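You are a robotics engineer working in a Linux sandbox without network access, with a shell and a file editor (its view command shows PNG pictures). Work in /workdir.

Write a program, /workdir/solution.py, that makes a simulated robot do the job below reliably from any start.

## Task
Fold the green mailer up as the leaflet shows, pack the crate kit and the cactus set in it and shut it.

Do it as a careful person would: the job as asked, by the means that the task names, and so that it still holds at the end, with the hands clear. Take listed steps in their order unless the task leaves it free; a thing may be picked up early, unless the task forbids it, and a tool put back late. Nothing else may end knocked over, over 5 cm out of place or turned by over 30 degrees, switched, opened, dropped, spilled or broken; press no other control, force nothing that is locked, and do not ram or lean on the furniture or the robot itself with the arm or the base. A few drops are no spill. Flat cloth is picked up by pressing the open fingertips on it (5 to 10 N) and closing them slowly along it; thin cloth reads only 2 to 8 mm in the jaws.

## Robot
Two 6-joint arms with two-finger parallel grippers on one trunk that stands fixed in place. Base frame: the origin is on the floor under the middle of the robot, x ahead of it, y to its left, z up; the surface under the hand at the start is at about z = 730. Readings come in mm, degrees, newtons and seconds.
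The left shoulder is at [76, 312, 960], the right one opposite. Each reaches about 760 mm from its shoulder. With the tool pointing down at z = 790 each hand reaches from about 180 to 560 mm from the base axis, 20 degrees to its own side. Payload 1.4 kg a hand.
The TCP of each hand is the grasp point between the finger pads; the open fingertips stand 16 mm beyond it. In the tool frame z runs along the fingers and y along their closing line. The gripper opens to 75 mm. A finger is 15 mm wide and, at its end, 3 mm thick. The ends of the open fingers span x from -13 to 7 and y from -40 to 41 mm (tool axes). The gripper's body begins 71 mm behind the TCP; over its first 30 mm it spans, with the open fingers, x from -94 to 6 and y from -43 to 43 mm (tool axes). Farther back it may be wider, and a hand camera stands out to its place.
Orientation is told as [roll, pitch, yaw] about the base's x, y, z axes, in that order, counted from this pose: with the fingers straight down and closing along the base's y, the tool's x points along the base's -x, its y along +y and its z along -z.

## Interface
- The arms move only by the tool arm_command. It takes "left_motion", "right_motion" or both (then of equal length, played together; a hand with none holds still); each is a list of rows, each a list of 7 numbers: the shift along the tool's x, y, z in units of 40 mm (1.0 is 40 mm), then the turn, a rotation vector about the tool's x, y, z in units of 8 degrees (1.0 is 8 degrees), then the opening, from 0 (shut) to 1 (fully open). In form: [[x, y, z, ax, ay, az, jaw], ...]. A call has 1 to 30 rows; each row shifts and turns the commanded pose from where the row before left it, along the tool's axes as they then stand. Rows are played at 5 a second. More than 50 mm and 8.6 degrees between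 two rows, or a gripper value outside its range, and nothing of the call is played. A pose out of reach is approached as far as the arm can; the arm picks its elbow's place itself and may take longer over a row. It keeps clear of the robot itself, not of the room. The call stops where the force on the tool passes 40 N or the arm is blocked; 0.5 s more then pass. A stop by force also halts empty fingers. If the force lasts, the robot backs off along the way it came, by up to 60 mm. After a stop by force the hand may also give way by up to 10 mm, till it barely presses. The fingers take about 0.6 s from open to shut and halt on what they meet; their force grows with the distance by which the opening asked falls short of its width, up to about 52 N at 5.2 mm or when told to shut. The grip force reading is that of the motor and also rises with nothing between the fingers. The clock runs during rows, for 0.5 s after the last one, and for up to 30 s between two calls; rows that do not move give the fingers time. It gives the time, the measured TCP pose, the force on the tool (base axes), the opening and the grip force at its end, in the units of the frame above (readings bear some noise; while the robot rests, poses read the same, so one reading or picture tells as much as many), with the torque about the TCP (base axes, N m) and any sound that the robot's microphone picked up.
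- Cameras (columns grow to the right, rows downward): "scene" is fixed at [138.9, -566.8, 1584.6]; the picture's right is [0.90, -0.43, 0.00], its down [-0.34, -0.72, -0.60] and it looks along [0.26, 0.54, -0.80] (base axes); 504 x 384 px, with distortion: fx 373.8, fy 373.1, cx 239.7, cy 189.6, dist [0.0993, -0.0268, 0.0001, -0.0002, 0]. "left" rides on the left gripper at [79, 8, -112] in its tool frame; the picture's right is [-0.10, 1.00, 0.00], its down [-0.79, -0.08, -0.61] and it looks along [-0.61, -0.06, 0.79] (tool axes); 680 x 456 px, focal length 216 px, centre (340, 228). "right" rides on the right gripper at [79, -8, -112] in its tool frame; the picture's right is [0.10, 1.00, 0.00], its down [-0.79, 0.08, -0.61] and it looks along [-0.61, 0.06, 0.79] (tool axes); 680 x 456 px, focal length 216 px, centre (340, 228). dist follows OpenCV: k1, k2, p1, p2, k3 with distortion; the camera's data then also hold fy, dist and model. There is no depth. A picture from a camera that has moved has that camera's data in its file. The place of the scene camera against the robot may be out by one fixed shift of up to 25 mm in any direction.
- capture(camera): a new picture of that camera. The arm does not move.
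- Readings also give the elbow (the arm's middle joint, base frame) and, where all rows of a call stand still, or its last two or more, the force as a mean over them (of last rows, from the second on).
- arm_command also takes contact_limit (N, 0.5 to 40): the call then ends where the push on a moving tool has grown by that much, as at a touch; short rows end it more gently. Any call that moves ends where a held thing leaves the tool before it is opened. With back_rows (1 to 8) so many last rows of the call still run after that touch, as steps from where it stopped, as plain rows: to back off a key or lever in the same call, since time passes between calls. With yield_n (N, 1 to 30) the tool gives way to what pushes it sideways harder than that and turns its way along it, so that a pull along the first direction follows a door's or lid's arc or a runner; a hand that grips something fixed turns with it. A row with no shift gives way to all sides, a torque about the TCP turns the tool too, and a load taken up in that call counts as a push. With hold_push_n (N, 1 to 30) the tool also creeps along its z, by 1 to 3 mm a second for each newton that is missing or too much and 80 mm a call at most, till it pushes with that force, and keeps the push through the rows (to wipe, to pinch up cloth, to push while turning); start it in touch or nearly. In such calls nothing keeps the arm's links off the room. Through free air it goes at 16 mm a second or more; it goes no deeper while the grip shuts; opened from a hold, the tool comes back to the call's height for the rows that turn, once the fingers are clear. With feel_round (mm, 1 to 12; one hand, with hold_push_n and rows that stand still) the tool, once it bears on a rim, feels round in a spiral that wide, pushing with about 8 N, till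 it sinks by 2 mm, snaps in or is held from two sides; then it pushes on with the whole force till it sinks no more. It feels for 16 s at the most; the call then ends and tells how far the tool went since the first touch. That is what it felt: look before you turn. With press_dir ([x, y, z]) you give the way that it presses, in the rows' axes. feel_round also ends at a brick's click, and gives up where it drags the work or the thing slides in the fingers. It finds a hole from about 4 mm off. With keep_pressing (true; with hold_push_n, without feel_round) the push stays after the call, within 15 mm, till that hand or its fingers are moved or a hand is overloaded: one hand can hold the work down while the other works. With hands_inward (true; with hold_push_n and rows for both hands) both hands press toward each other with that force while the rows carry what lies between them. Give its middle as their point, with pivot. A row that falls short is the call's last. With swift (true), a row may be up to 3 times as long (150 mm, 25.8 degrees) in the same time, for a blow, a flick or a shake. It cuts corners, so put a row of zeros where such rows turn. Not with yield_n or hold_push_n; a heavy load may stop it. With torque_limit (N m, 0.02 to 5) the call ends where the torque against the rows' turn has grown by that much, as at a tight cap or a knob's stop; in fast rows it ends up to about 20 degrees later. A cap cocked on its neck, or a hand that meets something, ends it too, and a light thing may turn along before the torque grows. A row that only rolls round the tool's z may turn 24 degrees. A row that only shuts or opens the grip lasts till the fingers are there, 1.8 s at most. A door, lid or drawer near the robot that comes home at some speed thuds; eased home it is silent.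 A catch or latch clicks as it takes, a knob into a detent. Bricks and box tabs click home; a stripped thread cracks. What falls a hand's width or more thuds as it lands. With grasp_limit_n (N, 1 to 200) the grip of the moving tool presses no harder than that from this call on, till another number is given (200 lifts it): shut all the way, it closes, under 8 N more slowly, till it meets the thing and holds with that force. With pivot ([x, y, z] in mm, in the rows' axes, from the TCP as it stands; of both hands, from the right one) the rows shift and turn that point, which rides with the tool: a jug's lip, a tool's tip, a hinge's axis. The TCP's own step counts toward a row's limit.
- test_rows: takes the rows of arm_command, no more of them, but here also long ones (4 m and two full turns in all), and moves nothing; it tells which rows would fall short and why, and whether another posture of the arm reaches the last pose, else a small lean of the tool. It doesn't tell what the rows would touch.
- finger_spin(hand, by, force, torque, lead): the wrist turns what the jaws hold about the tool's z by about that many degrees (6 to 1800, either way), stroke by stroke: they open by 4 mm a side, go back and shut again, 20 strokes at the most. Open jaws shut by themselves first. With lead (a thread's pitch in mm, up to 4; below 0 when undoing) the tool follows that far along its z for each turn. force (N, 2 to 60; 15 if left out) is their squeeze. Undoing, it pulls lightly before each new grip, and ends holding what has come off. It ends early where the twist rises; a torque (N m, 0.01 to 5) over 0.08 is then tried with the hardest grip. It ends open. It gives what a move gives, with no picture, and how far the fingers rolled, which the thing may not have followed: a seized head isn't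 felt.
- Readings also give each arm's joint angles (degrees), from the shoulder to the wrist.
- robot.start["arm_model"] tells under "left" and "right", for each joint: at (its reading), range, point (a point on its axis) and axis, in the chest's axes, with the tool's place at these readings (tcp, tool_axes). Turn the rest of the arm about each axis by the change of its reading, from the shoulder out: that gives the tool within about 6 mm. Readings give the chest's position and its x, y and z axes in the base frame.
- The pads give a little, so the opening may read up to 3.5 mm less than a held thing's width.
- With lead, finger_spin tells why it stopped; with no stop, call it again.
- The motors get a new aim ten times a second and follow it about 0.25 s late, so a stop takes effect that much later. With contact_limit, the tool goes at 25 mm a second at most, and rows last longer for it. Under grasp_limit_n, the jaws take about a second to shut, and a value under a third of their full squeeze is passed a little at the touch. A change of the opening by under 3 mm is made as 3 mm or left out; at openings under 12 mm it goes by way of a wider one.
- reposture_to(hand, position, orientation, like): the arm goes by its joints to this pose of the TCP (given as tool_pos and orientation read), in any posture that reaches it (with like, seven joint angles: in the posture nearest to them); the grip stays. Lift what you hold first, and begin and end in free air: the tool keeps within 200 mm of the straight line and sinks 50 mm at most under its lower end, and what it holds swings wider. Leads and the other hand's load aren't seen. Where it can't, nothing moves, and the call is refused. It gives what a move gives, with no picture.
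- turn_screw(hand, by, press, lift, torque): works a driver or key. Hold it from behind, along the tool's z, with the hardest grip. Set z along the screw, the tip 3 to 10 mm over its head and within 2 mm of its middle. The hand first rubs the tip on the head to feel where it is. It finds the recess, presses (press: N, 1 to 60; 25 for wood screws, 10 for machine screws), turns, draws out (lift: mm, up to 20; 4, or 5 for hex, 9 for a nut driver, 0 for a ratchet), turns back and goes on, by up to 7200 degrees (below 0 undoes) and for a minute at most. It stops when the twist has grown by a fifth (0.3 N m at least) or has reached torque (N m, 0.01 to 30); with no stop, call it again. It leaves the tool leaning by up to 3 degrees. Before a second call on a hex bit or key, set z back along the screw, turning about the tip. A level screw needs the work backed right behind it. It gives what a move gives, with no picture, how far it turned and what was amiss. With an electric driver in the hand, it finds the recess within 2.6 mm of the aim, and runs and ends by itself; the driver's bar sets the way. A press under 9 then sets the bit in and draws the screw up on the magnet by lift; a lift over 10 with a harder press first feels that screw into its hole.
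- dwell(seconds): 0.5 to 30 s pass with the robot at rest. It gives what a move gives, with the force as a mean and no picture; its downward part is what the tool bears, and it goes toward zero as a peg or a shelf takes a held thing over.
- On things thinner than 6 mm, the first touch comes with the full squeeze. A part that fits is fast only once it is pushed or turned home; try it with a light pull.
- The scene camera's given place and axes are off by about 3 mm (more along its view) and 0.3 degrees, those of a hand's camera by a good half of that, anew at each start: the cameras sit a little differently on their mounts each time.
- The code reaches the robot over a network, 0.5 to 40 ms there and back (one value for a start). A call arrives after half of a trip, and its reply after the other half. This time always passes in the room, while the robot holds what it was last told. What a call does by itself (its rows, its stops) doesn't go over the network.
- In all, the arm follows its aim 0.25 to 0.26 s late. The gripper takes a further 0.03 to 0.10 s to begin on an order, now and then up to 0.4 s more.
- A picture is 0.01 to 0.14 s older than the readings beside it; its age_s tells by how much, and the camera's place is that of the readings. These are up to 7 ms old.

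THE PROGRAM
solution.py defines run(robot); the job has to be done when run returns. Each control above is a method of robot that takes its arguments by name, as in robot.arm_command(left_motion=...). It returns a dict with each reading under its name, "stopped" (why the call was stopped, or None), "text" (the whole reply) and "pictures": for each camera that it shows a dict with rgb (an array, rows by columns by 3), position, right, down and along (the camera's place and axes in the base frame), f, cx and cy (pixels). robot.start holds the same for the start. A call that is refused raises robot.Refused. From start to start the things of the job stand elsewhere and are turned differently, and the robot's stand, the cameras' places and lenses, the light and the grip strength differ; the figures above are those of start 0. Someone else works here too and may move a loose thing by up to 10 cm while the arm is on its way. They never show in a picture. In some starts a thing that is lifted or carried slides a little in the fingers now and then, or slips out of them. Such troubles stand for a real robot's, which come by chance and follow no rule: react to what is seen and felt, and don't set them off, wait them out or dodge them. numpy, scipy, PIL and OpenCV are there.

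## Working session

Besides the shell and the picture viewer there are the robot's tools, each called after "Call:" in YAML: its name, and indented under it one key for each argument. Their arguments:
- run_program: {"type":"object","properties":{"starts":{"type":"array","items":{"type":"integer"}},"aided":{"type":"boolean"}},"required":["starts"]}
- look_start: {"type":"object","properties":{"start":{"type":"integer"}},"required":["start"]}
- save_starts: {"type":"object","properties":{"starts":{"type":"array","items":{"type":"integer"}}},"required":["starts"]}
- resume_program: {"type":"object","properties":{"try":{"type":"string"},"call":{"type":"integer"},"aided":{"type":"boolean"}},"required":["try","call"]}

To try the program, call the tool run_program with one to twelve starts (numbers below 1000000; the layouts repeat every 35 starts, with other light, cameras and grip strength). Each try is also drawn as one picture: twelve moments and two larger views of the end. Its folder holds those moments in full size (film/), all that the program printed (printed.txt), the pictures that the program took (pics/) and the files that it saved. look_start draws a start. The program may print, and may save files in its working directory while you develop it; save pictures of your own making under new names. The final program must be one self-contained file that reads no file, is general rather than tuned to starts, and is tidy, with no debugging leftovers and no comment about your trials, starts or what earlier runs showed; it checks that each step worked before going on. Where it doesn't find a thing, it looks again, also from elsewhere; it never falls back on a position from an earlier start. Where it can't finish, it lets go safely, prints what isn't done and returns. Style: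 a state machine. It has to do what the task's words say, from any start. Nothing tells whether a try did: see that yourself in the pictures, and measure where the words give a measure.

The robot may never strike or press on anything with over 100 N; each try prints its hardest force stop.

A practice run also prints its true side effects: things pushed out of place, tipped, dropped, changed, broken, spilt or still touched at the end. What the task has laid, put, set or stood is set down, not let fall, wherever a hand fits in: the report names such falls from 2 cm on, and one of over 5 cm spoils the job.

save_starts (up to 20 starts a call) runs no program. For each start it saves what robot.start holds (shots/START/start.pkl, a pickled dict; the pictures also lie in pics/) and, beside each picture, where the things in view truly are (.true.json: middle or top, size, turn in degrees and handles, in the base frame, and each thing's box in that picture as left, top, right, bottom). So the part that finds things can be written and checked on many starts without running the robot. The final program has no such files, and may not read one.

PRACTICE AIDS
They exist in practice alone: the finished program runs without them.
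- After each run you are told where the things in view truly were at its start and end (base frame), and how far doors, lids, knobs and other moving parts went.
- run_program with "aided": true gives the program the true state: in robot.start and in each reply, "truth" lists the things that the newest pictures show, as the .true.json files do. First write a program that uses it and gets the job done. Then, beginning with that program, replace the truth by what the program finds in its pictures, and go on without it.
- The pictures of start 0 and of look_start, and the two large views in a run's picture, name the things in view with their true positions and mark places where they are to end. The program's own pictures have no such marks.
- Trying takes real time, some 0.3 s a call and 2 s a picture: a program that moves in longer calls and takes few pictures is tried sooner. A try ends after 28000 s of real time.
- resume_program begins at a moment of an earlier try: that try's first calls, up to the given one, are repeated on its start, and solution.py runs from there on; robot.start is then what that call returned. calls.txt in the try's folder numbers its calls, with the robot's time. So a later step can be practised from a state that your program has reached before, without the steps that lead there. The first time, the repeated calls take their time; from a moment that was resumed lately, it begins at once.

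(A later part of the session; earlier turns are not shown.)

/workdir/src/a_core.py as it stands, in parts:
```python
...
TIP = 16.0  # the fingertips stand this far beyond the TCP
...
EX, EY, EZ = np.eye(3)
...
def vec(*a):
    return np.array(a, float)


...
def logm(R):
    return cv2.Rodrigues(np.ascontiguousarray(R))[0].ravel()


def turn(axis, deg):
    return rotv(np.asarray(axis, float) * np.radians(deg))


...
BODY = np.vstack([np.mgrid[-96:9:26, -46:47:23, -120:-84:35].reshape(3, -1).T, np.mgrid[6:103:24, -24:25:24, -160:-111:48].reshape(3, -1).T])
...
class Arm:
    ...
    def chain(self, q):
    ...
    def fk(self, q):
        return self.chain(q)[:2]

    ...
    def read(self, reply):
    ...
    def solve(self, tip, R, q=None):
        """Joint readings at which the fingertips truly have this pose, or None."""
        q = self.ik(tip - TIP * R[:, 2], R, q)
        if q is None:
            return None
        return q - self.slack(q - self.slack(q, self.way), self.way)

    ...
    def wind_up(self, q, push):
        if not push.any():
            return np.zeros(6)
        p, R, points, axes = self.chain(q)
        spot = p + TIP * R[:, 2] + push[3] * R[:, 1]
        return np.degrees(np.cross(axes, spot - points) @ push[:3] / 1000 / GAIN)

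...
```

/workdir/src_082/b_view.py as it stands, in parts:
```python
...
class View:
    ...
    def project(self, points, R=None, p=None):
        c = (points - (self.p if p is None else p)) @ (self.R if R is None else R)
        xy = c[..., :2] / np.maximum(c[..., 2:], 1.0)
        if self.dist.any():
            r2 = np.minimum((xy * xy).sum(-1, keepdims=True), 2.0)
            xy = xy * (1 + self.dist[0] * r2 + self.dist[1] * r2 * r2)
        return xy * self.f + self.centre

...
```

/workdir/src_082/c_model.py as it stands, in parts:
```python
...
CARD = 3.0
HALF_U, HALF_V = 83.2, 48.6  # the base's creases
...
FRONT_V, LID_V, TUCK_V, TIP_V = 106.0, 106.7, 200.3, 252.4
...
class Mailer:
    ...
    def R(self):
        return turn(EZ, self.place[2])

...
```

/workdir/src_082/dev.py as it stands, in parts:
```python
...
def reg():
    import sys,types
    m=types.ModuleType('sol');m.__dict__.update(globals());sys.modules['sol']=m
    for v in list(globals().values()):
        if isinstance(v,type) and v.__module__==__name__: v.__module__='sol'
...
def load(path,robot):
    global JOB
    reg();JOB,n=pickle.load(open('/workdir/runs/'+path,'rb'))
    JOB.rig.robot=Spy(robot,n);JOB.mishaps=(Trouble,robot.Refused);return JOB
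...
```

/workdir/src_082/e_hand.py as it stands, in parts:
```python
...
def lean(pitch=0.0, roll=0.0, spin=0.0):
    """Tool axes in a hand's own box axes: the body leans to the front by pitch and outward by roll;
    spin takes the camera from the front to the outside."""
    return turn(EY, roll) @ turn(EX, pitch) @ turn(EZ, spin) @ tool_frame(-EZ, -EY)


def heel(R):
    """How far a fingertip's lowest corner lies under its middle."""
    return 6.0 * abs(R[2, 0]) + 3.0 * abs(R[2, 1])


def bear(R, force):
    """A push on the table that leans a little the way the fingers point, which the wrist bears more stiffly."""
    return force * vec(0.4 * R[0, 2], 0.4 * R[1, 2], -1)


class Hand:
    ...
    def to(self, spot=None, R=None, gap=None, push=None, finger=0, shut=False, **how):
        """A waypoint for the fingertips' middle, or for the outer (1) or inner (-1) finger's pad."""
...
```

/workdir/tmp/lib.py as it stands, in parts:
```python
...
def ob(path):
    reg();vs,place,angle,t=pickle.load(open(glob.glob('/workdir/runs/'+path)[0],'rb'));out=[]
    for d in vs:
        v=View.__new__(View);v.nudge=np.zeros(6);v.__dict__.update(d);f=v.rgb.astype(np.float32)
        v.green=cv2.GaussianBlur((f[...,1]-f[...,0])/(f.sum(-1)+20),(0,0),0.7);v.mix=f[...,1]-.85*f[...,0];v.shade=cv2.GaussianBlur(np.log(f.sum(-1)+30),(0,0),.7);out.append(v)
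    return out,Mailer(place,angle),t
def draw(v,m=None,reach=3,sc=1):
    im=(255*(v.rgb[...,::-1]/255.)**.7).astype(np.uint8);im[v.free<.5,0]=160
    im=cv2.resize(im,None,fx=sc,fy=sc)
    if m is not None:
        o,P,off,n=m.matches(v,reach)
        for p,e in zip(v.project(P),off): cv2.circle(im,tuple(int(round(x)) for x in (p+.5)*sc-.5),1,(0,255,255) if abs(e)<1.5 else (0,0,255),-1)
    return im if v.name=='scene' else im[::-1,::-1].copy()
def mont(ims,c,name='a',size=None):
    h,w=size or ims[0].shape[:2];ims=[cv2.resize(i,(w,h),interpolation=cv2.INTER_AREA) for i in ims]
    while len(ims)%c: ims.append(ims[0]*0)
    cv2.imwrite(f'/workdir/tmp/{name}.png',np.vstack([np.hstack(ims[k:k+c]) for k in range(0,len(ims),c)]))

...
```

```bash
cd /workdir && awk '/CK s4 /,/CK s10/' runs/083_start205/log.txt | cut -c1-170; awk '/CK r316/,0' runs/083_start205/log.txt | cut -c1-200
```

```text
CK s4 fold the back wall call 116 t 240 01:39 cpu 15
120 took l:(26,-55,28) e(0,-1,-1) F(-1,-0,-0) g2 :: F=81 |357,-2,-91
124 handed r:(65,164,56) e(3,7,-3) F(1,1,0) g2 l:(20,-63,28) e(-4,-0,2) F(0,-2,2) g2 :: F=77 Lo=2 Rw=12 |380,-6,-88 tilt 13
125 released r:(63,159,59) e(1,3,-0) F(-0,0,0) g2 l:(18,8,51) e(-1,0,1) F(2,-1,1) g75 :: lid=2 Rw=9 |374,-7,-87 tilt 12
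   # 129 ['stopped in row 3 (right hand): the held thing left the tool; the commanded pose is now the measured one']
   # 130 ['stopped in row 2 (right hand): the held thing left the tool; the commanded pose is now the measured one']
132 up r:(64,41,112) e(2,-7,-4) F(-0,2,0) g2 l:(13,-1,7) e(2,-1,-0) F(-0,-0,1) g75 :: B=76 lid=9 Lo=0 Rw=1 |359,-12,-91 tilt 1
136 lid l:(19,36,160) e(2,-2,-7) F(1,-1,1) g2 :: B=62 |355,-11,-90 tilt 15
145 held l:(16,-71,77) e(1,-1,2) F(-1,1,3) g2 :: B=138 lid=12 Lbe=-5 |395,-15,-90 tilt 1
152 seen lrs 0.95 [398.9 -11.3 -89.8] F~75 B~78 lid~6 ::  |398,-13,-90
CK s5 fold the right back ear call 152 t 340 01:43 cpu 20
154 lid l:(26,46,138) e(1,-5,-5) F(1,-1,2) g2 :: B=87 lid=4 Lbe=-1 |396,-12,-90
156 seen r 0.51 [399.7  -9.8 -91.2] B~88 ::  |396,-12,-90
165 157 r:(51,31,16) e(-1,1,0) F(1,-1,1) g0 :: Rbe=171 |394,-11,-90
175 seen lrs 0.95 [395.3 -10.2 -89.8] F~75 B~80 Rbe~105 ::  |395,-12,-90
CK s6 fold the left back ear call 175 t 402 01:45 cpu 29
177 lid r:(27,48,140) e(1,-3,-3) F(-0,-1,1) g2 :: Rbe=102 |395,-12,-90
179 seen l 0.89 [392.9  -7.9 -90.3] B~86 ::  |395,-12,-91
188 157 l:(53,30,15) e(1,-0,-1) F(0,-2,0) g0 :: Lbe=154 |392,-13,-90
198 seen lrs 0.95 [392.7 -11.2 -90.1] F~75 B~80 Lbe~89 ::  |392,-13,-90
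CK s7 fold the left front ear call 198 t 457 01:48 cpu 33
200 took r:(40,-55,29) e(0,0,0) F(1,-1,1) g2 :: F=75 B=80 Lbe=92 |398,-13,-91
203 seen l 0.94 [394.3 -10.1 -89.9] B~78 :: F=86 |395,-13,-90
212 144 l:(58,-28,16) e(2,-4,-3) F(1,1,-1) g0 :: Lfe=146 |397,-14,-91
222 seen lrs 0.95 [397.5 -11.8 -90.8] F~81 B~78 Lfe~82 ::  |397,-14,-91
CK s8 fold the right front ear call 222 t 511 01:50 cpu 37
225 took l:(38,-52,30) e(-0,1,0) F(-1,-1,-1) g2 :: F=81 Lfe=87 |402,-13,-91
228 seen r 0.97 [399.3  -9.9 -91. ] B~76 Lfe~82 :: F=86 |401,-13,-91
237 144 r:(57,-28,17) e(1,-3,-2) F(1,2,-0) g0 :: Rfe=147 |403,-11,-90
247 seen lrs 0.95 [403.5  -9.9 -89.9] F~82 B~77 Lfe~82 Rfe~83 :: Rfe=88 |403,-12,-90
CK s9 raise the right side call 247 t 567 01:52 cpu 41
249 lid l:(26,51,138) e(1,-3,-5) F(1,2,4) g2 :: F=83 B=86 |403,-12,-90
251 seen r 0.94 [401.4  -9.6 -89.6] B~85 Lfe~82 Rfe~83 ::  |403,-12,-90
262 raised r:(116,-3,102) e(4,0,-4) F(1,-0,-1) g0 l:(28,60,151) e(3,5,8) F(2,-0,7) g2 :: B=87 Ro=65 Rt=8 Ri=7 |414,-5,-90
272 seen lrs 0.94 [415.1  -2.6 -88.5] F~81 B~80 Lfe~82 Rfe~83 Ro~32 :: Ro=32 Rt=1 Ri=1 |414,-5,-89
CK s10 roll the right side call 272 t 618 01:54 cpu 45
CK r316 RETRY the right tab is not in its slot call 316 t 700 01:58 cpu 47
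319 seen lrs 0.84 [420.   -1.6 -87.8] F~81 B~79 Lfe~82 Rfe~83 Ro~85 Rt~76 Ri~41 :: Rfe=88 Rt=42 Ri=64 |418,-4,-88
321 took l:(39,-53,43) e(-1,1,-0) F(1,-1,0) g2 :: F=81 B=79 Rbe=102 |425,-2,-88
323 up r:(71,-3,63) e(5,-0,-4) F(1,-1,-3) g75 l:(39,-51,42) e(3,2,-2) F(0,-0,6) g2 :: F=85 Ro=70 |425,-2,-88
324 seen r 0.80 [421.6   0.1 -87.3] B~77 Lfe~82 Rfe~83 Ro~69 Rt~76 Ri~41 ::  |425,-2,-88
325 over r:(38,-5,39) e(-5,-2,10) F(5,-9,10) g54 l:(38,-53,42) e(3,2,-2) F(0,-1,6) g2 :: B=86 Rbe=141 Ro=77 Rt=-8 Ri=121 |426,-1,-87
327 shut r:(36,3,31) e(-15,6,10) F(-2,1,1) g57 :: Rbe=137 Rt=3 Ri=111 |431,2,-86
328 left r:(83,-28,75) e(3,-3,-10) F(-1,3,-5) g56 :: F=93 B=80 Lo=14 Rbe=103 Ro=63 Rt=-1 |413,-23,-90 tilt 15
MISHAP the right tab is not in its slot ['roll_side']
CK r344 RETRY the right tab is not in its slot call 344 t 750 02:00 cpu 52
347 seen lrs 0.89 [419.4 -15.6 -87.4] F~81 B~77 Lfe~82 Rfe~83 Ro~48 Rt~34 Ri~46 :: Lo=0 Ro=50 Rt=10 Ri=68 |418,-17,-88
349 lid l:(26,42,139) e(2,-1,-4) F(0,2,3) g2 :: F=83 B=90 |420,-17,-87
355 took l:(38,-54,43) e(-1,1,-0) F(0,-0,0) g2 :: F=81 B=80 |424,-17,-87
357 up r:(69,-3,64) e(3,0,-3) F(2,-1,-1) g75 l:(40,-51,41) e(2,-0,-2) F(0,-2,7) g2 :: F=86 Ro=72 Rt=18 |423,-16,-87
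358 seen r 0.82 [420.2 -15.2 -86.8] B~78 Lfe~82 Rfe~83 Ro~77 Rt~34 Ri~46 ::  |423,-16,-87
359 over r:(57,-3,28) e(16,-1,1) F(5,-5,6) g58 l:(41,-52,41) e(3,1,-2) F(0,-1,6) g2 :: Ro=50 Rt=24 Ri=96 |425,-14,-87
361 shut r:(53,-1,26) e(3,2,6) F(0,-1,2) g58 :: B=82 Rbe=122 Ro=60 Rt=23 |425,-14,-86
362 left r:(83,-28,76) e(3,-3,-9) F(-2,4,-5) g58 :: F=93 Lo=11 Rbe=103 Ro=65 Rt=-2 Ri=94 |414,-36,-90 tilt 13
MISHAP the right tab is not in its slot ['roll_side']
CK r378 RETRY the right tab is not in its slot call 378 t 816 02:03 cpu 57
381 seen lrs 0.89 [417.7 -33.1 -89.4] F~82 B~77 Lfe~82 Rfe~83 Ro~49 Rt~39 Ri~41 :: Lo=0 Ro=50 Rt=10 Ri=68 |416,-35,-90
385 took r:(15,-53,28) e(1,-0,-1) F(-0,1,1) g2 :: F=82 B=78 Rt=18 |421,-33,-90
392 seen lrs 0.83 [407.1   0.8 -90.4] Lfe~82 Rt~39 Ri~41 ::  |408,0,-91
394 took l:(39,-53,43) e(-1,1,-0) F(0,-0,0) g2 :: F=80 |412,0,-90
396 up r:(71,-2,63) e(4,0,-3) F(2,-1,-2) g75 l:(38,-51,42) e(2,1,-2) F(-0,-0,6) g2 :: F=85 Ro=69 |412,0,-90
397 seen r 0.79 [409.2   3.5 -90.3] B~75 Lfe~82 Rfe~83 Ro~69 Rt~39 Ri~41 ::  |412,0,-90
398 over r:(59,-6,27) e(18,-4,1) F(8,-5,9) g58 l:(36,-54,41) e(2,1,-2) F(0,-1,5) g2 :: Rbe=107 Ro=52 Rt=24 Ri=96 |413,1,-90
400 shut r:(55,-4,24) e(5,-0,5) F(-1,-2,4) g58 :: B=80 Rbe=126 Ro=62 Rt=22 |414,2,-90
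401 left r:(85,-30,74) e(5,-5,-11) F(-2,3,-5) g58 :: F=93 Lo=11 Rbe=103 Ro=66 Rt=-2 |401,-19,-93 tilt 13
MISHAP the right tab is not in its slot ['roll_side']
CK r417 RETRY the right tab is not in its slot call 417 t 884 02:06 cpu 62
GAVE UP roll the right side
419 pack crat [0.82, 0.74] [522.2 234.2 243.9] [526.0, 230.0, 738.0] -116.00
421 pack crat [0.84, 0.71] [522.2 233.7 243.8] [526.0, 230.0, 738.0] -116.00
424 gripped l:(231,111,6) e(-0,-1,-1) F(-0,-0,2) g51 :: F=83 B=78 Lo=0 |404,-17,-93
425 taken l:(231,111,40) e(-0,-1,-4) F(-1,1,-1) g51 ::  |404,-17,-93
437 pack cact [0.85, 0.54] [ 525.8 -178.3  150. ] [529.0, -178.0, 738.0] 149.00
439 pack cact [0.7, 0.21] [ 525.8 -178.3  150. ] [529.0, -178.0, 738.0] 149.00
441 pack cact [0.85, 0.54] [ 527.2 -179.6  150.2] [529.0, -178.0, 738.0] 149.00
443 pack cact [0.74, 0.23] [ 526.4 -174.2  149.9] [529.0, -178.0, 738.0] 149.00
445 pack cact [0.85, 0.5] [ 527.  -176.   150.7] [529.0, -178.0, 738.0] 149.00
447 pack cact [0.71, 0.2] [ 526.2 -174.7  149.7] [529.0, -178.0, 738.0] 149.00
449 pack cact [0.86, 0.5] [ 527.9 -176.3  150.3] [529.0, -178.0, 738.0] 149.00
451 pack cact [0.68, 0.2] [ 527.9 -176.3  150.3] [529.0, -178.0, 738.0] 149.00
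453 pack cact [0.85, 0.55] [ 526.6 -178.6  150.2] [529.0, -178.0, 738.0] 149.00
455 pack cact [0.72, 0.2] [ 526.3 -174.7  149.5] [529.0, -178.0, 738.0] 149.00
457 pack cact [0.86, 0.51] [ 527.6 -176.6  149.9] [529.0, -178.0, 738.0] 149.00
459 pack cact [0.67, 0.21] [ 527.6 -176.6  149.9] [529.0, -178.0, 738.0] 149.00
461 pack cact [0.85, 0.54] [ 526.9 -179.1  150. ] [529.0, -178.0, 738.0] 149.00
463 pack cact [0.73, 0.23] [ 526.4 -174.5  149.7] [529.0, -178.0, 738.0] 149.00
465 pack cact [0.86, 0.51] [ 527.4 -175.5  150.3] [529.0, -178.0, 738.0] 149.00
467 pack cact [0.69, 0.21] [ 527.4 -175.5  150.3] [529.0, -178.0, 738.0] 149.00
469 pack cact [0.85, 0.54] [ 526.3 -179.3  150. ] [529.0, -178.0, 738.0] 149.00
471 pack cact [0.73, 0.21] [ 526.7 -174.9  149.7] [529.0, -178.0, 738.0] 149.00
473 pack cact [0.85, 0.5] [ 527.8 -176.3  150.9] [529.0, -178.0, 738.0] 149.00
MISHAP the cactus set cannot be picked up ['take']
```

```bash
cd /workdir && for s in 186 194 188; do echo "== $s"; awk '/CK s2 /,/CK r/' runs/083_start$s/log.txt | cut -c1-260 | tail -12; done; for d in runs/08[23]_start*; do echo -n "${d:5} "; awk '/CK s3 /,/CK s4|CK r/' $d/log.txt | grep -E 'rolled|seen r' | cut -d' ' -f2- | cut -c1-90 | tail -2 | tr '\n' ' '; echo; done; grep -n 'lid=' runs/083_start198/log.txt | cut -c1-170 | head
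```

```text
== 186
78 moved 0.99 [333.1   7.4 -92.6]  ::  |339,8,-93
79 stroke left 0 [ 0. -0.  0.] [339.8   8.2 733. ] [353.    3.1 733. ] [347.4   6.9 730.4]
82 moved 0.98 [336.4   5.3 -92.5]  ::  |343,6,-93
CK s3 fold the front wall call 82 t 158 01:35 cpu 13
82 in the way crate kit [414.2 203.8 450.7]
84 pack crat [0.79, 0.69] [416.  204.5  91.3] [422.0, 204.0, 738.0] 90.00
86 pack crat [0.71, 0.7] [414.  204.2 451. ] [422.0, 204.0, 738.0] 90.00
89 gripped l:(202,66,4) e(-0,-3,-3) F(0,-1,1) g51 ::  |343,5,-92
99 seen r 0.91 [335.6   5.  -92. ]  ::  |342,5,-92
   # 104 ["right hand out of reach, approached as far as the arm can: row 5 (row 5: the arm would meet the robot's body; short by 11.0 mm and 2.0 degrees)"]
MISHAP a pose is out of reach ['fold_front', 'peel_front', 'peel']
CK r115 RETRY a pose is out of reach call 115 t 211 01:36 cpu 15
== 194
CK s2 slide the blank into place call 58 t 94 01:33 cpu 8
60 stroke right 0 [ 0. -0. 90.] [293.5 -29.5 733. ] [347.3   4.  733. ] [344.8  -2.  730.4]
63 moved 0.98 [ 340.7    1.8 -101.4]  ::  |341,10,-100
67 stroke left 1 [ 0. -0.  0.] [440. 167. 730.] [363.6 175.2 730. ] [378.4 176.9 728. ]
70 moved 0.99 [323.6  -3.8 -91.4]  ::  |324,4,-90
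74 stroke right 0 [ 0. -0.  0.] [327.7  -5.5 733. ] [351.3   0.3 733. ] [344.   -2.4 730.5]
77 moved 0.98 [335.6  -0.  -91.5]  ::  |337,8,-90
CK s3 fold the front wall call 77 t 139 01:34 cpu 11
79 seen r 0.91 [335.7  -0.4 -91.9]  ::  |337,8,-90
   # 84 ["right hand out of reach, approached as far as the arm can: row 5 (row 5: the arm would meet the robot's body; short by 24.0 mm and 5.0 degrees)"]
MISHAP a pose is out of reach ['fold_front', 'peel_front', 'peel']
CK r95 RETRY a pose is out of reach call 95 t 162 01:35 cpu 12
== 188
103 moved 0.96 [349.5  -0.5 244.3]  ::  |357,10,-114
105 stroke right 2 [  0. -30.   0.] [ 503.7 -172.7  733. ] [572.  -56.6 733. ] [556.8 -69.9 729.2]
108 moved 0.99 [349.2  25.1 266. ]  ::  |356,34,-92
111 stroke left 1 [ 0. -0.  0.] [426.6 201.6 730. ] [383.1 203.5 730. ] [398.2 204.2 728.8]
114 moved 0.98 [343.3  21.1 268.6]  ::  |351,31,-89
115 stroke left 0 [ 0. -0.  0.] [352.8  26.3 733. ] [354.7   4.7 733. ] [354.3   4.5 731.1]
118 moved 0.98 [345.9   5.5 269.6]  ::  |354,15,-89
CK s3 fold the front wall call 118 t 253 01:38 cpu 26
122 seen r 0.92 [344.6   5.  269.3]  ::  |354,15,-89
   # 127 ["right hand out of reach, approached as far as the arm can: row 5 (row 5: the arm would meet the robot's body; short by 11.0 mm and 2.0 degrees)"]
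MISHAP a pose is out of reach ['fold_front', 'peel_front', 'peel']
CK r138 RETRY a pose is out of reach call 138 t 282 01:39 cpu 27
082_start142 rolled r:(59,-46,3) e(1,-3,-8) F(2,-1,20) g54 :: F=44 |383,4,-90 seen r 0.90 [375.7   2.9 -90.3] F~21 :: F=20 |384,5,-90 
082_start144 rolled r:(59,-40,1) e(1,2,-8) F(2,-2,20) g57 :: F=42 |389,3,-92 seen r 0.86 [392.2  -2.3 -93.6] F~15 :: F=16 |395,-1,-93 
082_start149 rolled r:(58,-46,3) e(0,-2,-7) F(3,-5,21) g54 :: F=43 |380,5,-89 seen r 0.90 [369.4  -3.  -89.8] F~19 :: F=18 |382,4,-88 
082_start150 rolled r:(58,-45,4) e(0,-2,-6) F(3,-3,20) g54 :: F=41 |391,-12,-93 seen r 0.87 [383.7  -0.  -90.5] F~17 :: F=17 |391,-13,-93 
082_start151 rolled r:(58,-48,1) e(1,-4,-9) F(2,-5,21) g54 :: F=40 |358,1,-91 seen r 0.90 [351.4   2.6 -90.3] F~17 :: F=16 |359,1,-91 
082_start153 rolled r:(61,-47,1) e(3,-3,-9) F(3,-6,20) g54 :: F=40 |365,9,-85 seen r 0.89 [356.4  -1.6 272.9] F~17 :: F=16 |366,8,-85 
082_start154 rolled r:(57,-38,4) e(-1,2,-4) F(4,-5,24) g61 :: F=50 |385,12,-88 seen r 0.89 [403.1  -5.6 -91.1] F~20 :: F=21 |394,8,-89 
082_start158 rolled r:(58,-43,3) e(1,-1,-7) F(4,-5,22) g56 :: F=44 |389,2,-91 seen r 0.90 [390.5   5.2 -91.1] F~18 :: F=18 |391,2,-91 
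082_start160 rolled r:(56,-40,1) e(-1,3,-10) F(1,-2,20) g54 :: F=40 |395,33,-86 seen r 0.89 [392.3   8.4 -89.9] F~17 :: F=17 |395,32,-86 
082_start167 rolled r:(59,-44,2) e(2,-1,-9) F(2,-4,20) g54 :: F=39 |411,5,-90 seen r 0.90 [402.    3.  -91.6] F~16 :: F=16 |412,5,-90 
082_start171 rolled r:(61,-45,2) e(3,-2,-9) F(4,-5,21) g54 :: F=42 |396,-1,-90 seen r 0.92 [394.8  -0.7 -90.1] F~18 :: F=18 |397,-1,-89 
082_start172 rolled r:(56,-43,4) e(-1,-0,-6) F(4,-5,22) g56 :: F=43 |359,2,-92 seen r 0.88 [370.    5.4 -90.8] F~16 :: F=17 |361,2,-91 
083_start177 rolled r:(60,-44,2) e(2,-1,-8) F(1,-2,20) g54 :: F=41 |385,5,-91 seen r 0.91 [379.9   3.8 -90.8] F~17 :: F=16 |386,4,-90 
083_start184 rolled r:(58,-45,3) e(0,-2,-7) F(4,-5,21) g54 :: F=44 |386,1,-89 seen r 0.87 [379.7  -8.1 -91.8] F~19 :: F=18 |394,-4,-91 
083_start186 seen r 0.91 [335.6   5.  -92. ]  ::  |342,5,-92 
083_start188 seen r 0.92 [344.6   5.  269.3]  ::  |354,15,-89 
083_start189 rolled r:(57,-40,3) e(-1,2,-7) F(4,-3,23) g57 :: F=44 |386,11,-89 seen r 0.94 [396.4   1.  -90.9] F~18 :: F=17 |387,11,-89 
083_start194 seen r 0.91 [335.7  -0.4 -91.9]  ::  |337,8,-90 
083_start195 rolled r:(60,-47,-2) e(3,6,-21) F(2,-1,18) g28 :: F=18 |393,25,-87 seen r 0.89 [395.1   3.2 -90.7] F~18 ::  |394,25,-87 
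083_start198 rolled r:(60,-45,4) e(2,-2,-6) F(3,-4,20) g54 :: F=43 |373,-10,-89 seen r 0.89 [369.  -13.7 -89.9] F~20 :: F=18 |373,-10,-89 
083_start202 rolled r:(58,-44,2) e(0,-1,-8) F(2,-1,19) g54 :: F=42 |412,7,-88 seen r 0.87 [401.4   1.5 -89.8] F~16 :: F=16 |413,6,-88 
083_start205 rolled r:(58,-48,2) e(1,-4,-8) F(4,-6,20) g54 :: F=41 |354,-2,-91 seen r 0.89 [351.2   0.6 -90.6] F~17 :: F=16 |355,-3,-91 
083_start206 rolled r:(58,-42,1) e(-0,0,-9) F(4,-3,22) g57 :: F=43 |414,11,-89 seen r 0.88 [413.5   9.8 -89.6] F~17 :: F=17 |416,11,-89 
083_start207 rolled r:(57,-41,3) e(-1,2,-7) F(5,-5,20) g54 :: F=40 |356,4,-91 seen r 0.88 [367.5   7.5 -90.2] F~15 :: F=16 |357,4,-91 
28:104 released r:(62,157,58) e(-0,1,-2) F(-1,1,-0) g2 l:(19,8,52) e(-0,-2,1) F(0,0,1) g75 :: lid=2 Rw=10 |377,0,-85 tilt 11
29:108 up r:(71,56,107) e(10,9,-10) F(4,5,0) g3 l:(17,-5,3) e(-3,-2,-3) F(-1,-5,18) g75 :: B=68 lid=20 Lo=1 Lw=-6 Ro=0 |364,-12,-84
30:112 lid l:(14,44,166) e(-1,-3,-2) F(1,-0,2) g2 :: B=58 lid=15 Lw=-1 Rw=0 |360,3,-90 tilt 14
34:130 lid l:(28,45,140) e(2,-3,-3) F(-0,1,3) g2 :: B=86 lid=7 |400,2,-89
72:285 lid r:(25,47,140) e(1,-2,-2) F(-0,-0,3) g2 :: F=88 B=88 lid=5 |421,9,-87 tilt 1
77:312 took r:(39,-49,43) e(1,1,-0) F(-0,-1,-1) g2 :: lid=7 |418,9,-87 tilt 1
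80:317 over l:(51,3,32) e(-1,6,6) F(3,-2,4) g36 r:(42,-43,42) e(2,-2,-2) F(-2,3,4) g2 :: lid=4 Lfe=90 Lo=90 Lt=99 Li=39 |417,8,-87 tilt 1
113:424 clamp l:(58,48,91) e(1,-1,-4) F(1,-1,6) g2 :: lid=7 |407,6,-88 tilt 1
116:433 36 6.1N 3.1 r:(-8,22,183) e(0,2,-2) F(-1,8,1) g26 l:(59,47,91) e(2,-1,-4) F(2,-8,6) g2 :: lid=9 tuck=26 |404,6,-91
119:436 81 1.0N -0.5 r:(-6,3,148) e(3,1,-10) F(-0,0,1) g49 l:(56,48,92) e(-1,-0,-4) F(0,0,6) g2 :: B=90 lid=7 tuck=29 |409,4,-89
```

```bash
cd /workdir && python3 - <<'E'
import json,glob
for n in range(35):
    T={}
    for f in glob.glob(f'shots/{n}/pics/*.true.json'):
        for t in json.load(open(f))['things']: T[t['name']]=t
    m=T.get('green mailer'); l=[t for k,t in T.items() if 'leaflet' in k.lower() or 'instruc' in k.lower() or 'sheet' in k.lower() or 'guide' in k.lower()]
    if n in(0,11,13,19,30,14,6): print(n,m and (m['centre'],m['yaw']),[(t['name'],t.get('centre'),t.get('size'),t.get('yaw')) for t in l][:2])
E
cat tmp/feas.py | head -40
```

```text
0 ([398.0, 28.0, 731.0], -102.0) []
6 ([443.0, -99.0, 731.0], -96.0) []
11 ([293.0, 33.0, 731.0], -122.0) []
13 ([400.0, -78.0, 731.0], 134.0) []
14 ([493.0, -40.0, 731.0], 68.0) []
19 ([299.0, -12.0, 731.0], -99.0) []
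30 ([325.0, 86.0, 731.0], -118.0) []
exec(open('/workdir/tmp/lib.py').read())
import traceback,multiprocessing as mp
DRY=True;Rig.anchor=Rig.wait=Rig.look=lambda s,n:None;Rig.settle=lambda s,*a,**k:None;Job.observe=lambda *a,**k:1.0;Job.check_grip=lambda *a,**k:None;Job.bring=lambda *a:None
def mv(self,left=(),right=(),free=False,**o):
    plans={s:self.plan(self.arm[s],w) for s,w in zip(HANDS,(left,right)) if w};cl=(np.zeros((1,3)),['x'])
    n=max(len(p) for p in plans.values())
    for k in range(n):
        for s,p in plans.items():
            if k<len(p): a=self.arm[s];a.row(*p[k]);a.q=a.q_aim;a.gap=max(9,a.jaw*75 or JOB.__dict__[s].gap)
        if k%2==0 or k==n-1: W[:]=np.minimum(W,clear(self,cl)[0][:5])
    self.clicks+=0
Rig.move=mv
def one(p):
    global JOB,W
    JOB=j=job(0,(*p,-90));j.home=vec(*p,-90);b=j.box;out=[];j.flat_place=vec(*p,-90)
    def stow(side):
        h=j.pair(side)[0];j.take=lambda p,h:h;j.seek=lambda p:h;j.spot=lambda *a:True;a=h.arm;a.q=a.q_aim=a.solve(vec(530,a.sign*170,775),j.grip_for(j.packs[0],h,1));j.stow(j.packs[0])
    steps=[('front',j.fold_front),('raise',j.raise_back),('set',j.set_back)]+[(s[0]+e[0]+'ear',lambda s=s,e=e:j.fold_ear(s,e)) for s,e in(('right','back'),('left','back'),('left','front'),('right','front'))]
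    steps+=[(s[0]+f.__name__[:4],lambda s=s,f=f:f(s)) for s in('right','left') for f in (j.raise_side,j.roll_side)]+[(s[0]+'stow',lambda s=s:stow(s)) for s in HANDS]+[('tuck',j.fold_tuck)]+[(s[0]+'wing',lambda s=s:j.fold_wing(s)) for s in HANDS]+[('shut',j.shut_lid)]
    for name,f in steps:
        W=np.full(5,99.)
        for h in(j.left,j.right):
            a=h.arm;a.q=a.q_aim=a.solve(vec(270,a.sign*380,900),DOWN);a.cmd=a.fk(a.q)
        try: f()
        except Trouble as e:
            if 'tab is' not in str(e): out.append(f'{name}:X{str(e)[4]}'+str(np.round(b.local(vec(*map(float,str(e).split('[')[1][:-1].split())))).astype(int).tolist()).replace(' ',''));continue
        bad=[f'{k}{x:.0f}' for k,x,l in zip(('arms','hands','table','joint','plank'),W,(15,5,3,3,8)) if x<l]
        if bad: out.append(name+':'+','.join(bad))
    return f'{p} '+' '.join(out)
with mp.Pool(8) as P: print('\n'.join(P.map(one,eval(sys.argv[1]))))
```

```bash
cd /workdir && ls runs/083_start186 | grep -v -E 'ob_|ck_'; ls runs/083_start186/pics | tr '\n' ' ' | cut -c1-600; echo; ls runs/083_start194/pics | tail -12 | tr '\n' ' '; cat tmp/lib.py | head -40; ls tmp/*.py | tr '\n' ' '; grep -il leaflet tmp/*.py tmp/*.txt 2>/dev/null
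```

```text
calls.txt
film
film.png
log.txt
pics
printed.txt
solution.py
000_left.json 000_left.png 000_right.json 000_right.png 000_scene.json 000_scene.png 002_scene.json 002_scene.png 004_left.json 004_left.png 007_left.json 007_left.png 009_left.json 009_left.png 011_left.json 011_left.png 014_left.json 014_left.png 016_left.json 016_left.png 019_left.json 019_left.png 029_right.json 029_right.png 032_right.json 032_right.png 034_right.json 034_right.png 036_right.json 036_right.png 039_right.json 039_right.png 041_right.json 041_right.png 044_right.json 044_right.png 053_scene.json 053_scene.png 054_scene.json 054_scene.png 056_left.json 056_left.png 061_right

228_scene.json 228_scene.png 230_right.json 230_right.png 249_left.json 249_left.png 252_left.json 252_left.png 268_right.json 268_right.png 270_right.json 270_right.png import sys,types,glob
exec(open('/workdir/solution.py').read().split('@guard')[0])
exec(open('/workdir/src/dry_dev.py').read())
class Fake:
    start={};Refused=Exception
def start(n):
    st=pickle.load(open(f'/workdir/shots/{n}/start.pkl','rb'));arms={s:Arm(st,s) for s in HANDS};tr={}
    for f in glob.glob(f'/workdir/shots/{n}/**/*.true.json',recursive=True):
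        d=json.load(open(f));d=d['things'] if isinstance(d,dict) else d
        tr.update({t['name']:t for t in d})
    return st,arms,{k:View(k,p,arms) for k,p in st['pictures'].items()},tr
def ob(path):
    reg();vs,place,angle,t=pickle.load(open(glob.glob('/workdir/runs/'+path)[0],'rb'));out=[]
    for d in vs:
        v=View.__new__(View);v.nudge=np.zeros(6);v.__dict__.update(d);f=v.rgb.astype(np.float32)
        v.green=cv2.GaussianBlur((f[...,1]-f[...,0])/(f.sum(-1)+20),(0,0),0.7);v.mix=f[...,1]-.85*f[...,0];v.shade=cv2.GaussianBlur(np.log(f.sum(-1)+30),(0,0),.7);out.append(v)
    return out,Mailer(place,angle),t
def draw(v,m=None,reach=3,sc=1):
    im=(255*(v.rgb[...,::-1]/255.)**.7).astype(np.uint8);im[v.free<.5,0]=160
    im=cv2.resize(im,None,fx=sc,fy=sc)
    if m is not None:
        o,P,off,n=m.matches(v,reach)
        for p,e in zip(v.project(P),off): cv2.circle(im,tuple(int(round(x)) for x in (p+.5)*sc-.5),1,(0,255,255) if abs(e)<1.5 else (0,0,255),-1)
    return im if v.name=='scene' else im[::-1,::-1].copy()
def mont(ims,c,name='a',size=None):
    h,w=size or ims[0].shape[:2];ims=[cv2.resize(i,(w,h),interpolation=cv2.INTER_AREA) for i in ims]
    while len(ims)%c: ims.append(ims[0]*0)
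    cv2.imwrite(f'/workdir/tmp/{name}.png',np.vstack([np.hstack(ims[k:k+c]) for k in range(0,len(ims),c)]))

def job(n=0,place=(405,-10,-90)):
    f=Fake();f.start=start(n)[0];j=Job(f);j.box.place=vec(*place);return j
def rch(h,spot,R):
    w=h.to(vec(*spot),R);return round(h.arm.reach(w.tip,w.R))
tmp/body.py tmp/e1.py tmp/e2.py tmp/e3.py tmp/ears.py tmp/feas.py tmp/feas2.py tmp/fit0.py tmp/fit1.py tmp/fit2.py tmp/hh.py tmp/hh2.py tmp/k.py tmp/k1.py tmp/k2.py tmp/k3.py tmp/k4.py tmp/kc.py tmp/kc2.py tmp/lib.py tmp/lib0.py tmp/mont.py tmp/o1.py tmp/o2.py tmp/o3.py tmp/p1.py tmp/p2.py tmp/pk.py tmp/r.py tmp/r1.py tmp/r2.py tmp/r3.py tmp/r4.py tmp/r5.py tmp/r6.py tmp/slide.py tmp/summ.py tmp/t1.py tmp/t2.py tmp/t5.py tmp/t6.py tmp/t7.py tmp/t8.py tmp/t9.py tmp/top.py tmp/v.py tmp/w.py tmp/r5.py
```

```bash
cd /workdir && cat > tmp/lf.py <<'E'
exec(open('/workdir/tmp/lib.py').read())
ims=[]
for p in ['083_start186/ob_082.pkl','083_start194/ob_077.pkl','083_start188/ob_118.pkl','083_start205/ob_0[89]9.pkl']:
    try: vs,m,t=ob(p)
    except Exception as e: print(p,e);continue
    v=vs[0];im=draw(v)[::-1,::-1].copy()
    for x in range(560,700,20):
        P=np.array([[x,y,730.] for y in np.linspace(-200,200,30)]);uv=v.project(P).astype(np.int32)
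        cv2.polylines(im,[uv],False,(0,255,255) if x==600 else (255,255,255) if x==660 else (0,0,255),1)
    im=im[::-1,::-1];c=np.array(im.shape[1::-1])-v.project(vec(620,0,730))
    ims.append(cv2.resize(cv2.getRectSubPix(im.copy(),(240,120),tuple(map(float,c))),None,fx=3,fy=3))
mont(ims,2)
E
python3 tmp/lf.py
```

```text
(no output)
```

View /workdir/tmp/a.png

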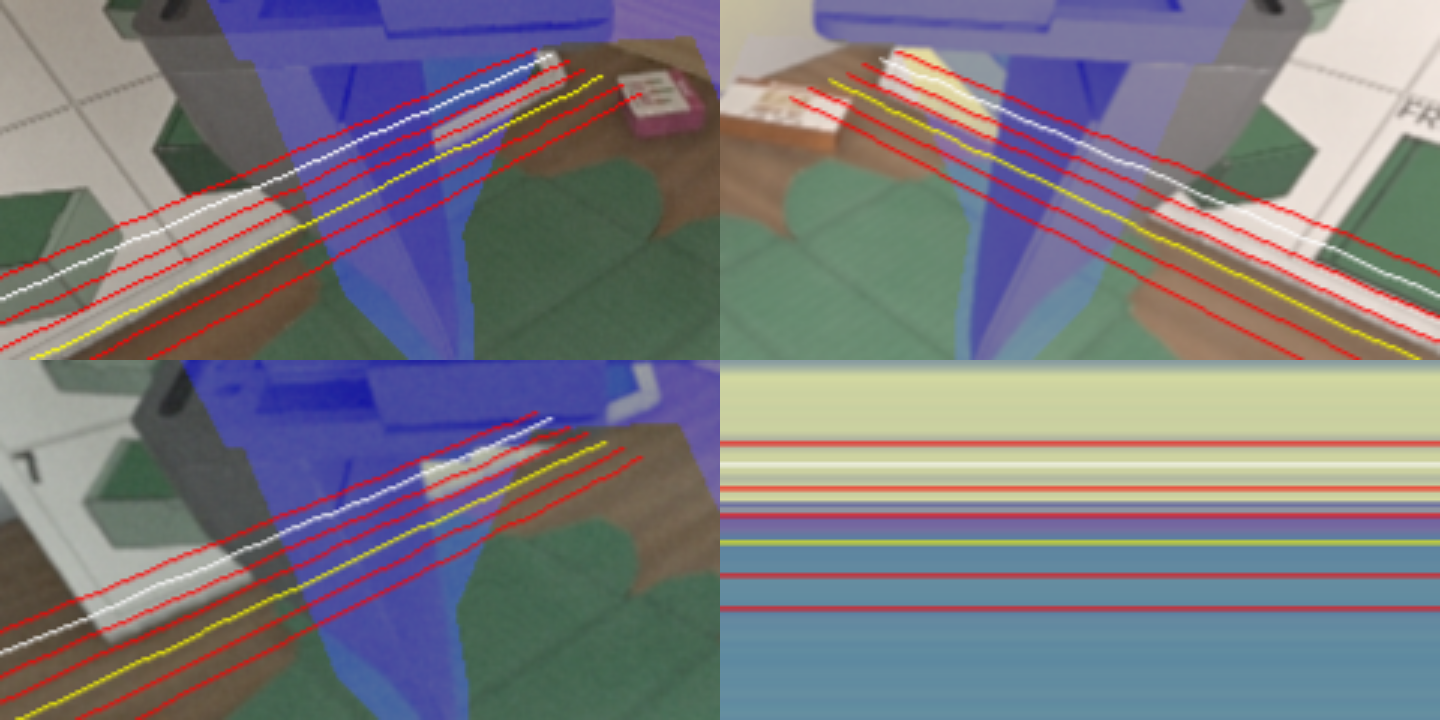

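```bash
cd /workdir && cat > tmp/pl.py <<'E'
exec(open('/workdir/tmp/lib.py').read())
def cmdpose(j,place,u=58,roll=25,press=23,fwd=0):
    j.box.place=vec(*place);h=j.right;a=h.arm;R=lean(0,roll,90);way=vec(0,-1,0);inset=9;span=FRONT_V-HALF_V+inset
    axis=np.cross(way,EZ);foot=1 if R[:,1]@way>0 else -1
    pivot=vec(u,-HALF_V,CARD+heel(R))-inset*way;level=turn(axis,-1-np.degrees(CARD/span))@R
    h.to(pivot,level,span+6,finger=foot)
    w=h.to(pivot,push=bear(R,press)+vec(0,fwd,0),finger=foot);w2=h.to(push=bear(R,press)+vec(0,fwd,0),finger=0.6*foot)
    q=a.solve(w.tip,w.R);qc=q+a.wind_up(q,w2.push)
    p,Rc=a.fk(qc);p0,R0=a.fk(q);B=p+TIP*Rc[:,2]+BODY@Rc.T
    pts=a.chain(qc)[2]
    return np.round(p-p0),np.round(np.degrees(logm(Rc@R0.T))),'body minx',np.round(B[B[:,0].argmin()]),'J',np.round(pts[3:]).tolist()
reg()
for run,x in(('083_start186',(335.6,5,-92)),('083_start194',(335.7,0,-91.9)),('083_start188',(344.6,5,-90.7)),('083_start205',(351,0,-90.6)),('082_start151',(351.4,2.6,-90.3)),('082_start153',(356,-1.6,-87))):
    try: j,n=pickle.load(open(f'runs/{run}/ck_s3.pkl','rb'))
    except Exception as e: print(e);continue
    print(run,*cmdpose(j,x))
    if '194' in run:
        print('  yaw',*cmdpose(j,(335,0,-80)));print('  fwd',*cmdpose(j,x,fwd=3));print('  press',*cmdpose(j,x,press=19))
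E
python3 tmp/pl.py; grep -n "plank" src/dry_dev.py | cut -c1-250
```

```text
083_start186 [-53. -43. -32.] [-9. 12.  0.] body minx [ 170. -123.  787.] J [[221.0, -111.0, 962.0], [254.0, -73.0, 895.0], [225.0, -92.0, 856.0]]
083_start194 [-52. -45. -32.] [-9. 11.  0.] body minx [ 168. -122.  788.] J [[221.0, -112.0, 962.0], [254.0, -73.0, 896.0], [224.0, -92.0, 856.0]]
  yaw [-56. -44. -31.] [-9. 12. -0.] body minx [175. -48. 824.] J [[242.0, -122.0, 963.0], [274.0, -91.0, 891.0], [238.0, -108.0, 856.0]]
  fwd [-31. -37. -29.] [-8.  7. -0.] body minx [ 182. -115.  787.] J [[224.0, -111.0, 965.0], [260.0, -70.0, 901.0], [233.0, -88.0, 859.0]]
  press [-42. -37. -27.] [-8.  9.  0.] body minx [ 174. -115.  790.] J [[222.0, -111.0, 967.0], [257.0, -70.0, 902.0], [229.0, -88.0, 861.0]]
083_start188 [-60. -52. -37.] [-11.  13.  -0.] body minx [ 175. -119.  785.] J [[226.0, -106.0, 960.0], [259.0, -68.0, 893.0], [229.0, -87.0, 854.0]]
083_start205 [-54. -38. -31.] [-8. 12.  0.] body minx [ 183. -128.  788.] J [[238.0, -118.0, 962.0], [273.0, -83.0, 894.0], [241.0, -100.0, 855.0]]
082_start151 [-57. -42. -33.] [-8. 12.  0.] body minx [ 186. -129.  786.] J [[240.0, -115.0, 961.0], [273.0, -80.0, 892.0], [241.0, -97.0, 854.0]]
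082_start153 [-64. -50. -37.] [-10.  14.  -0.] body minx [185. -33. 818.] J [[243.0, -114.0, 960.0], [276.0, -80.0, 891.0], [243.0, -97.0, 853.0]]
26:    plank=(np.linalg.norm(np.maximum(np.c_[Y[:,0]-150,np.abs(Y[:,2]-835)-15],0),axis=1)-Y[:,3]).min()
27:    return [d.min(),D(S).min(),min((s[36:,2]-s[36:,3]).min() for s in S)-730,min(a.margin(a.q) for a in rig.arm.values()),plank,e.min()],cl[1][k[1]]+'/'+('L','R','arm','arm')[k[0]//(len(S[0])-12)]+str(k[0]%(len(S[0])-12)+12)
36:    bad=[f'{k} {x:.0f}' for k,x,l in zip(('arms','hands','table','joint','plank',n),m,(25,10,5,4,10,3)) if x<l]
```

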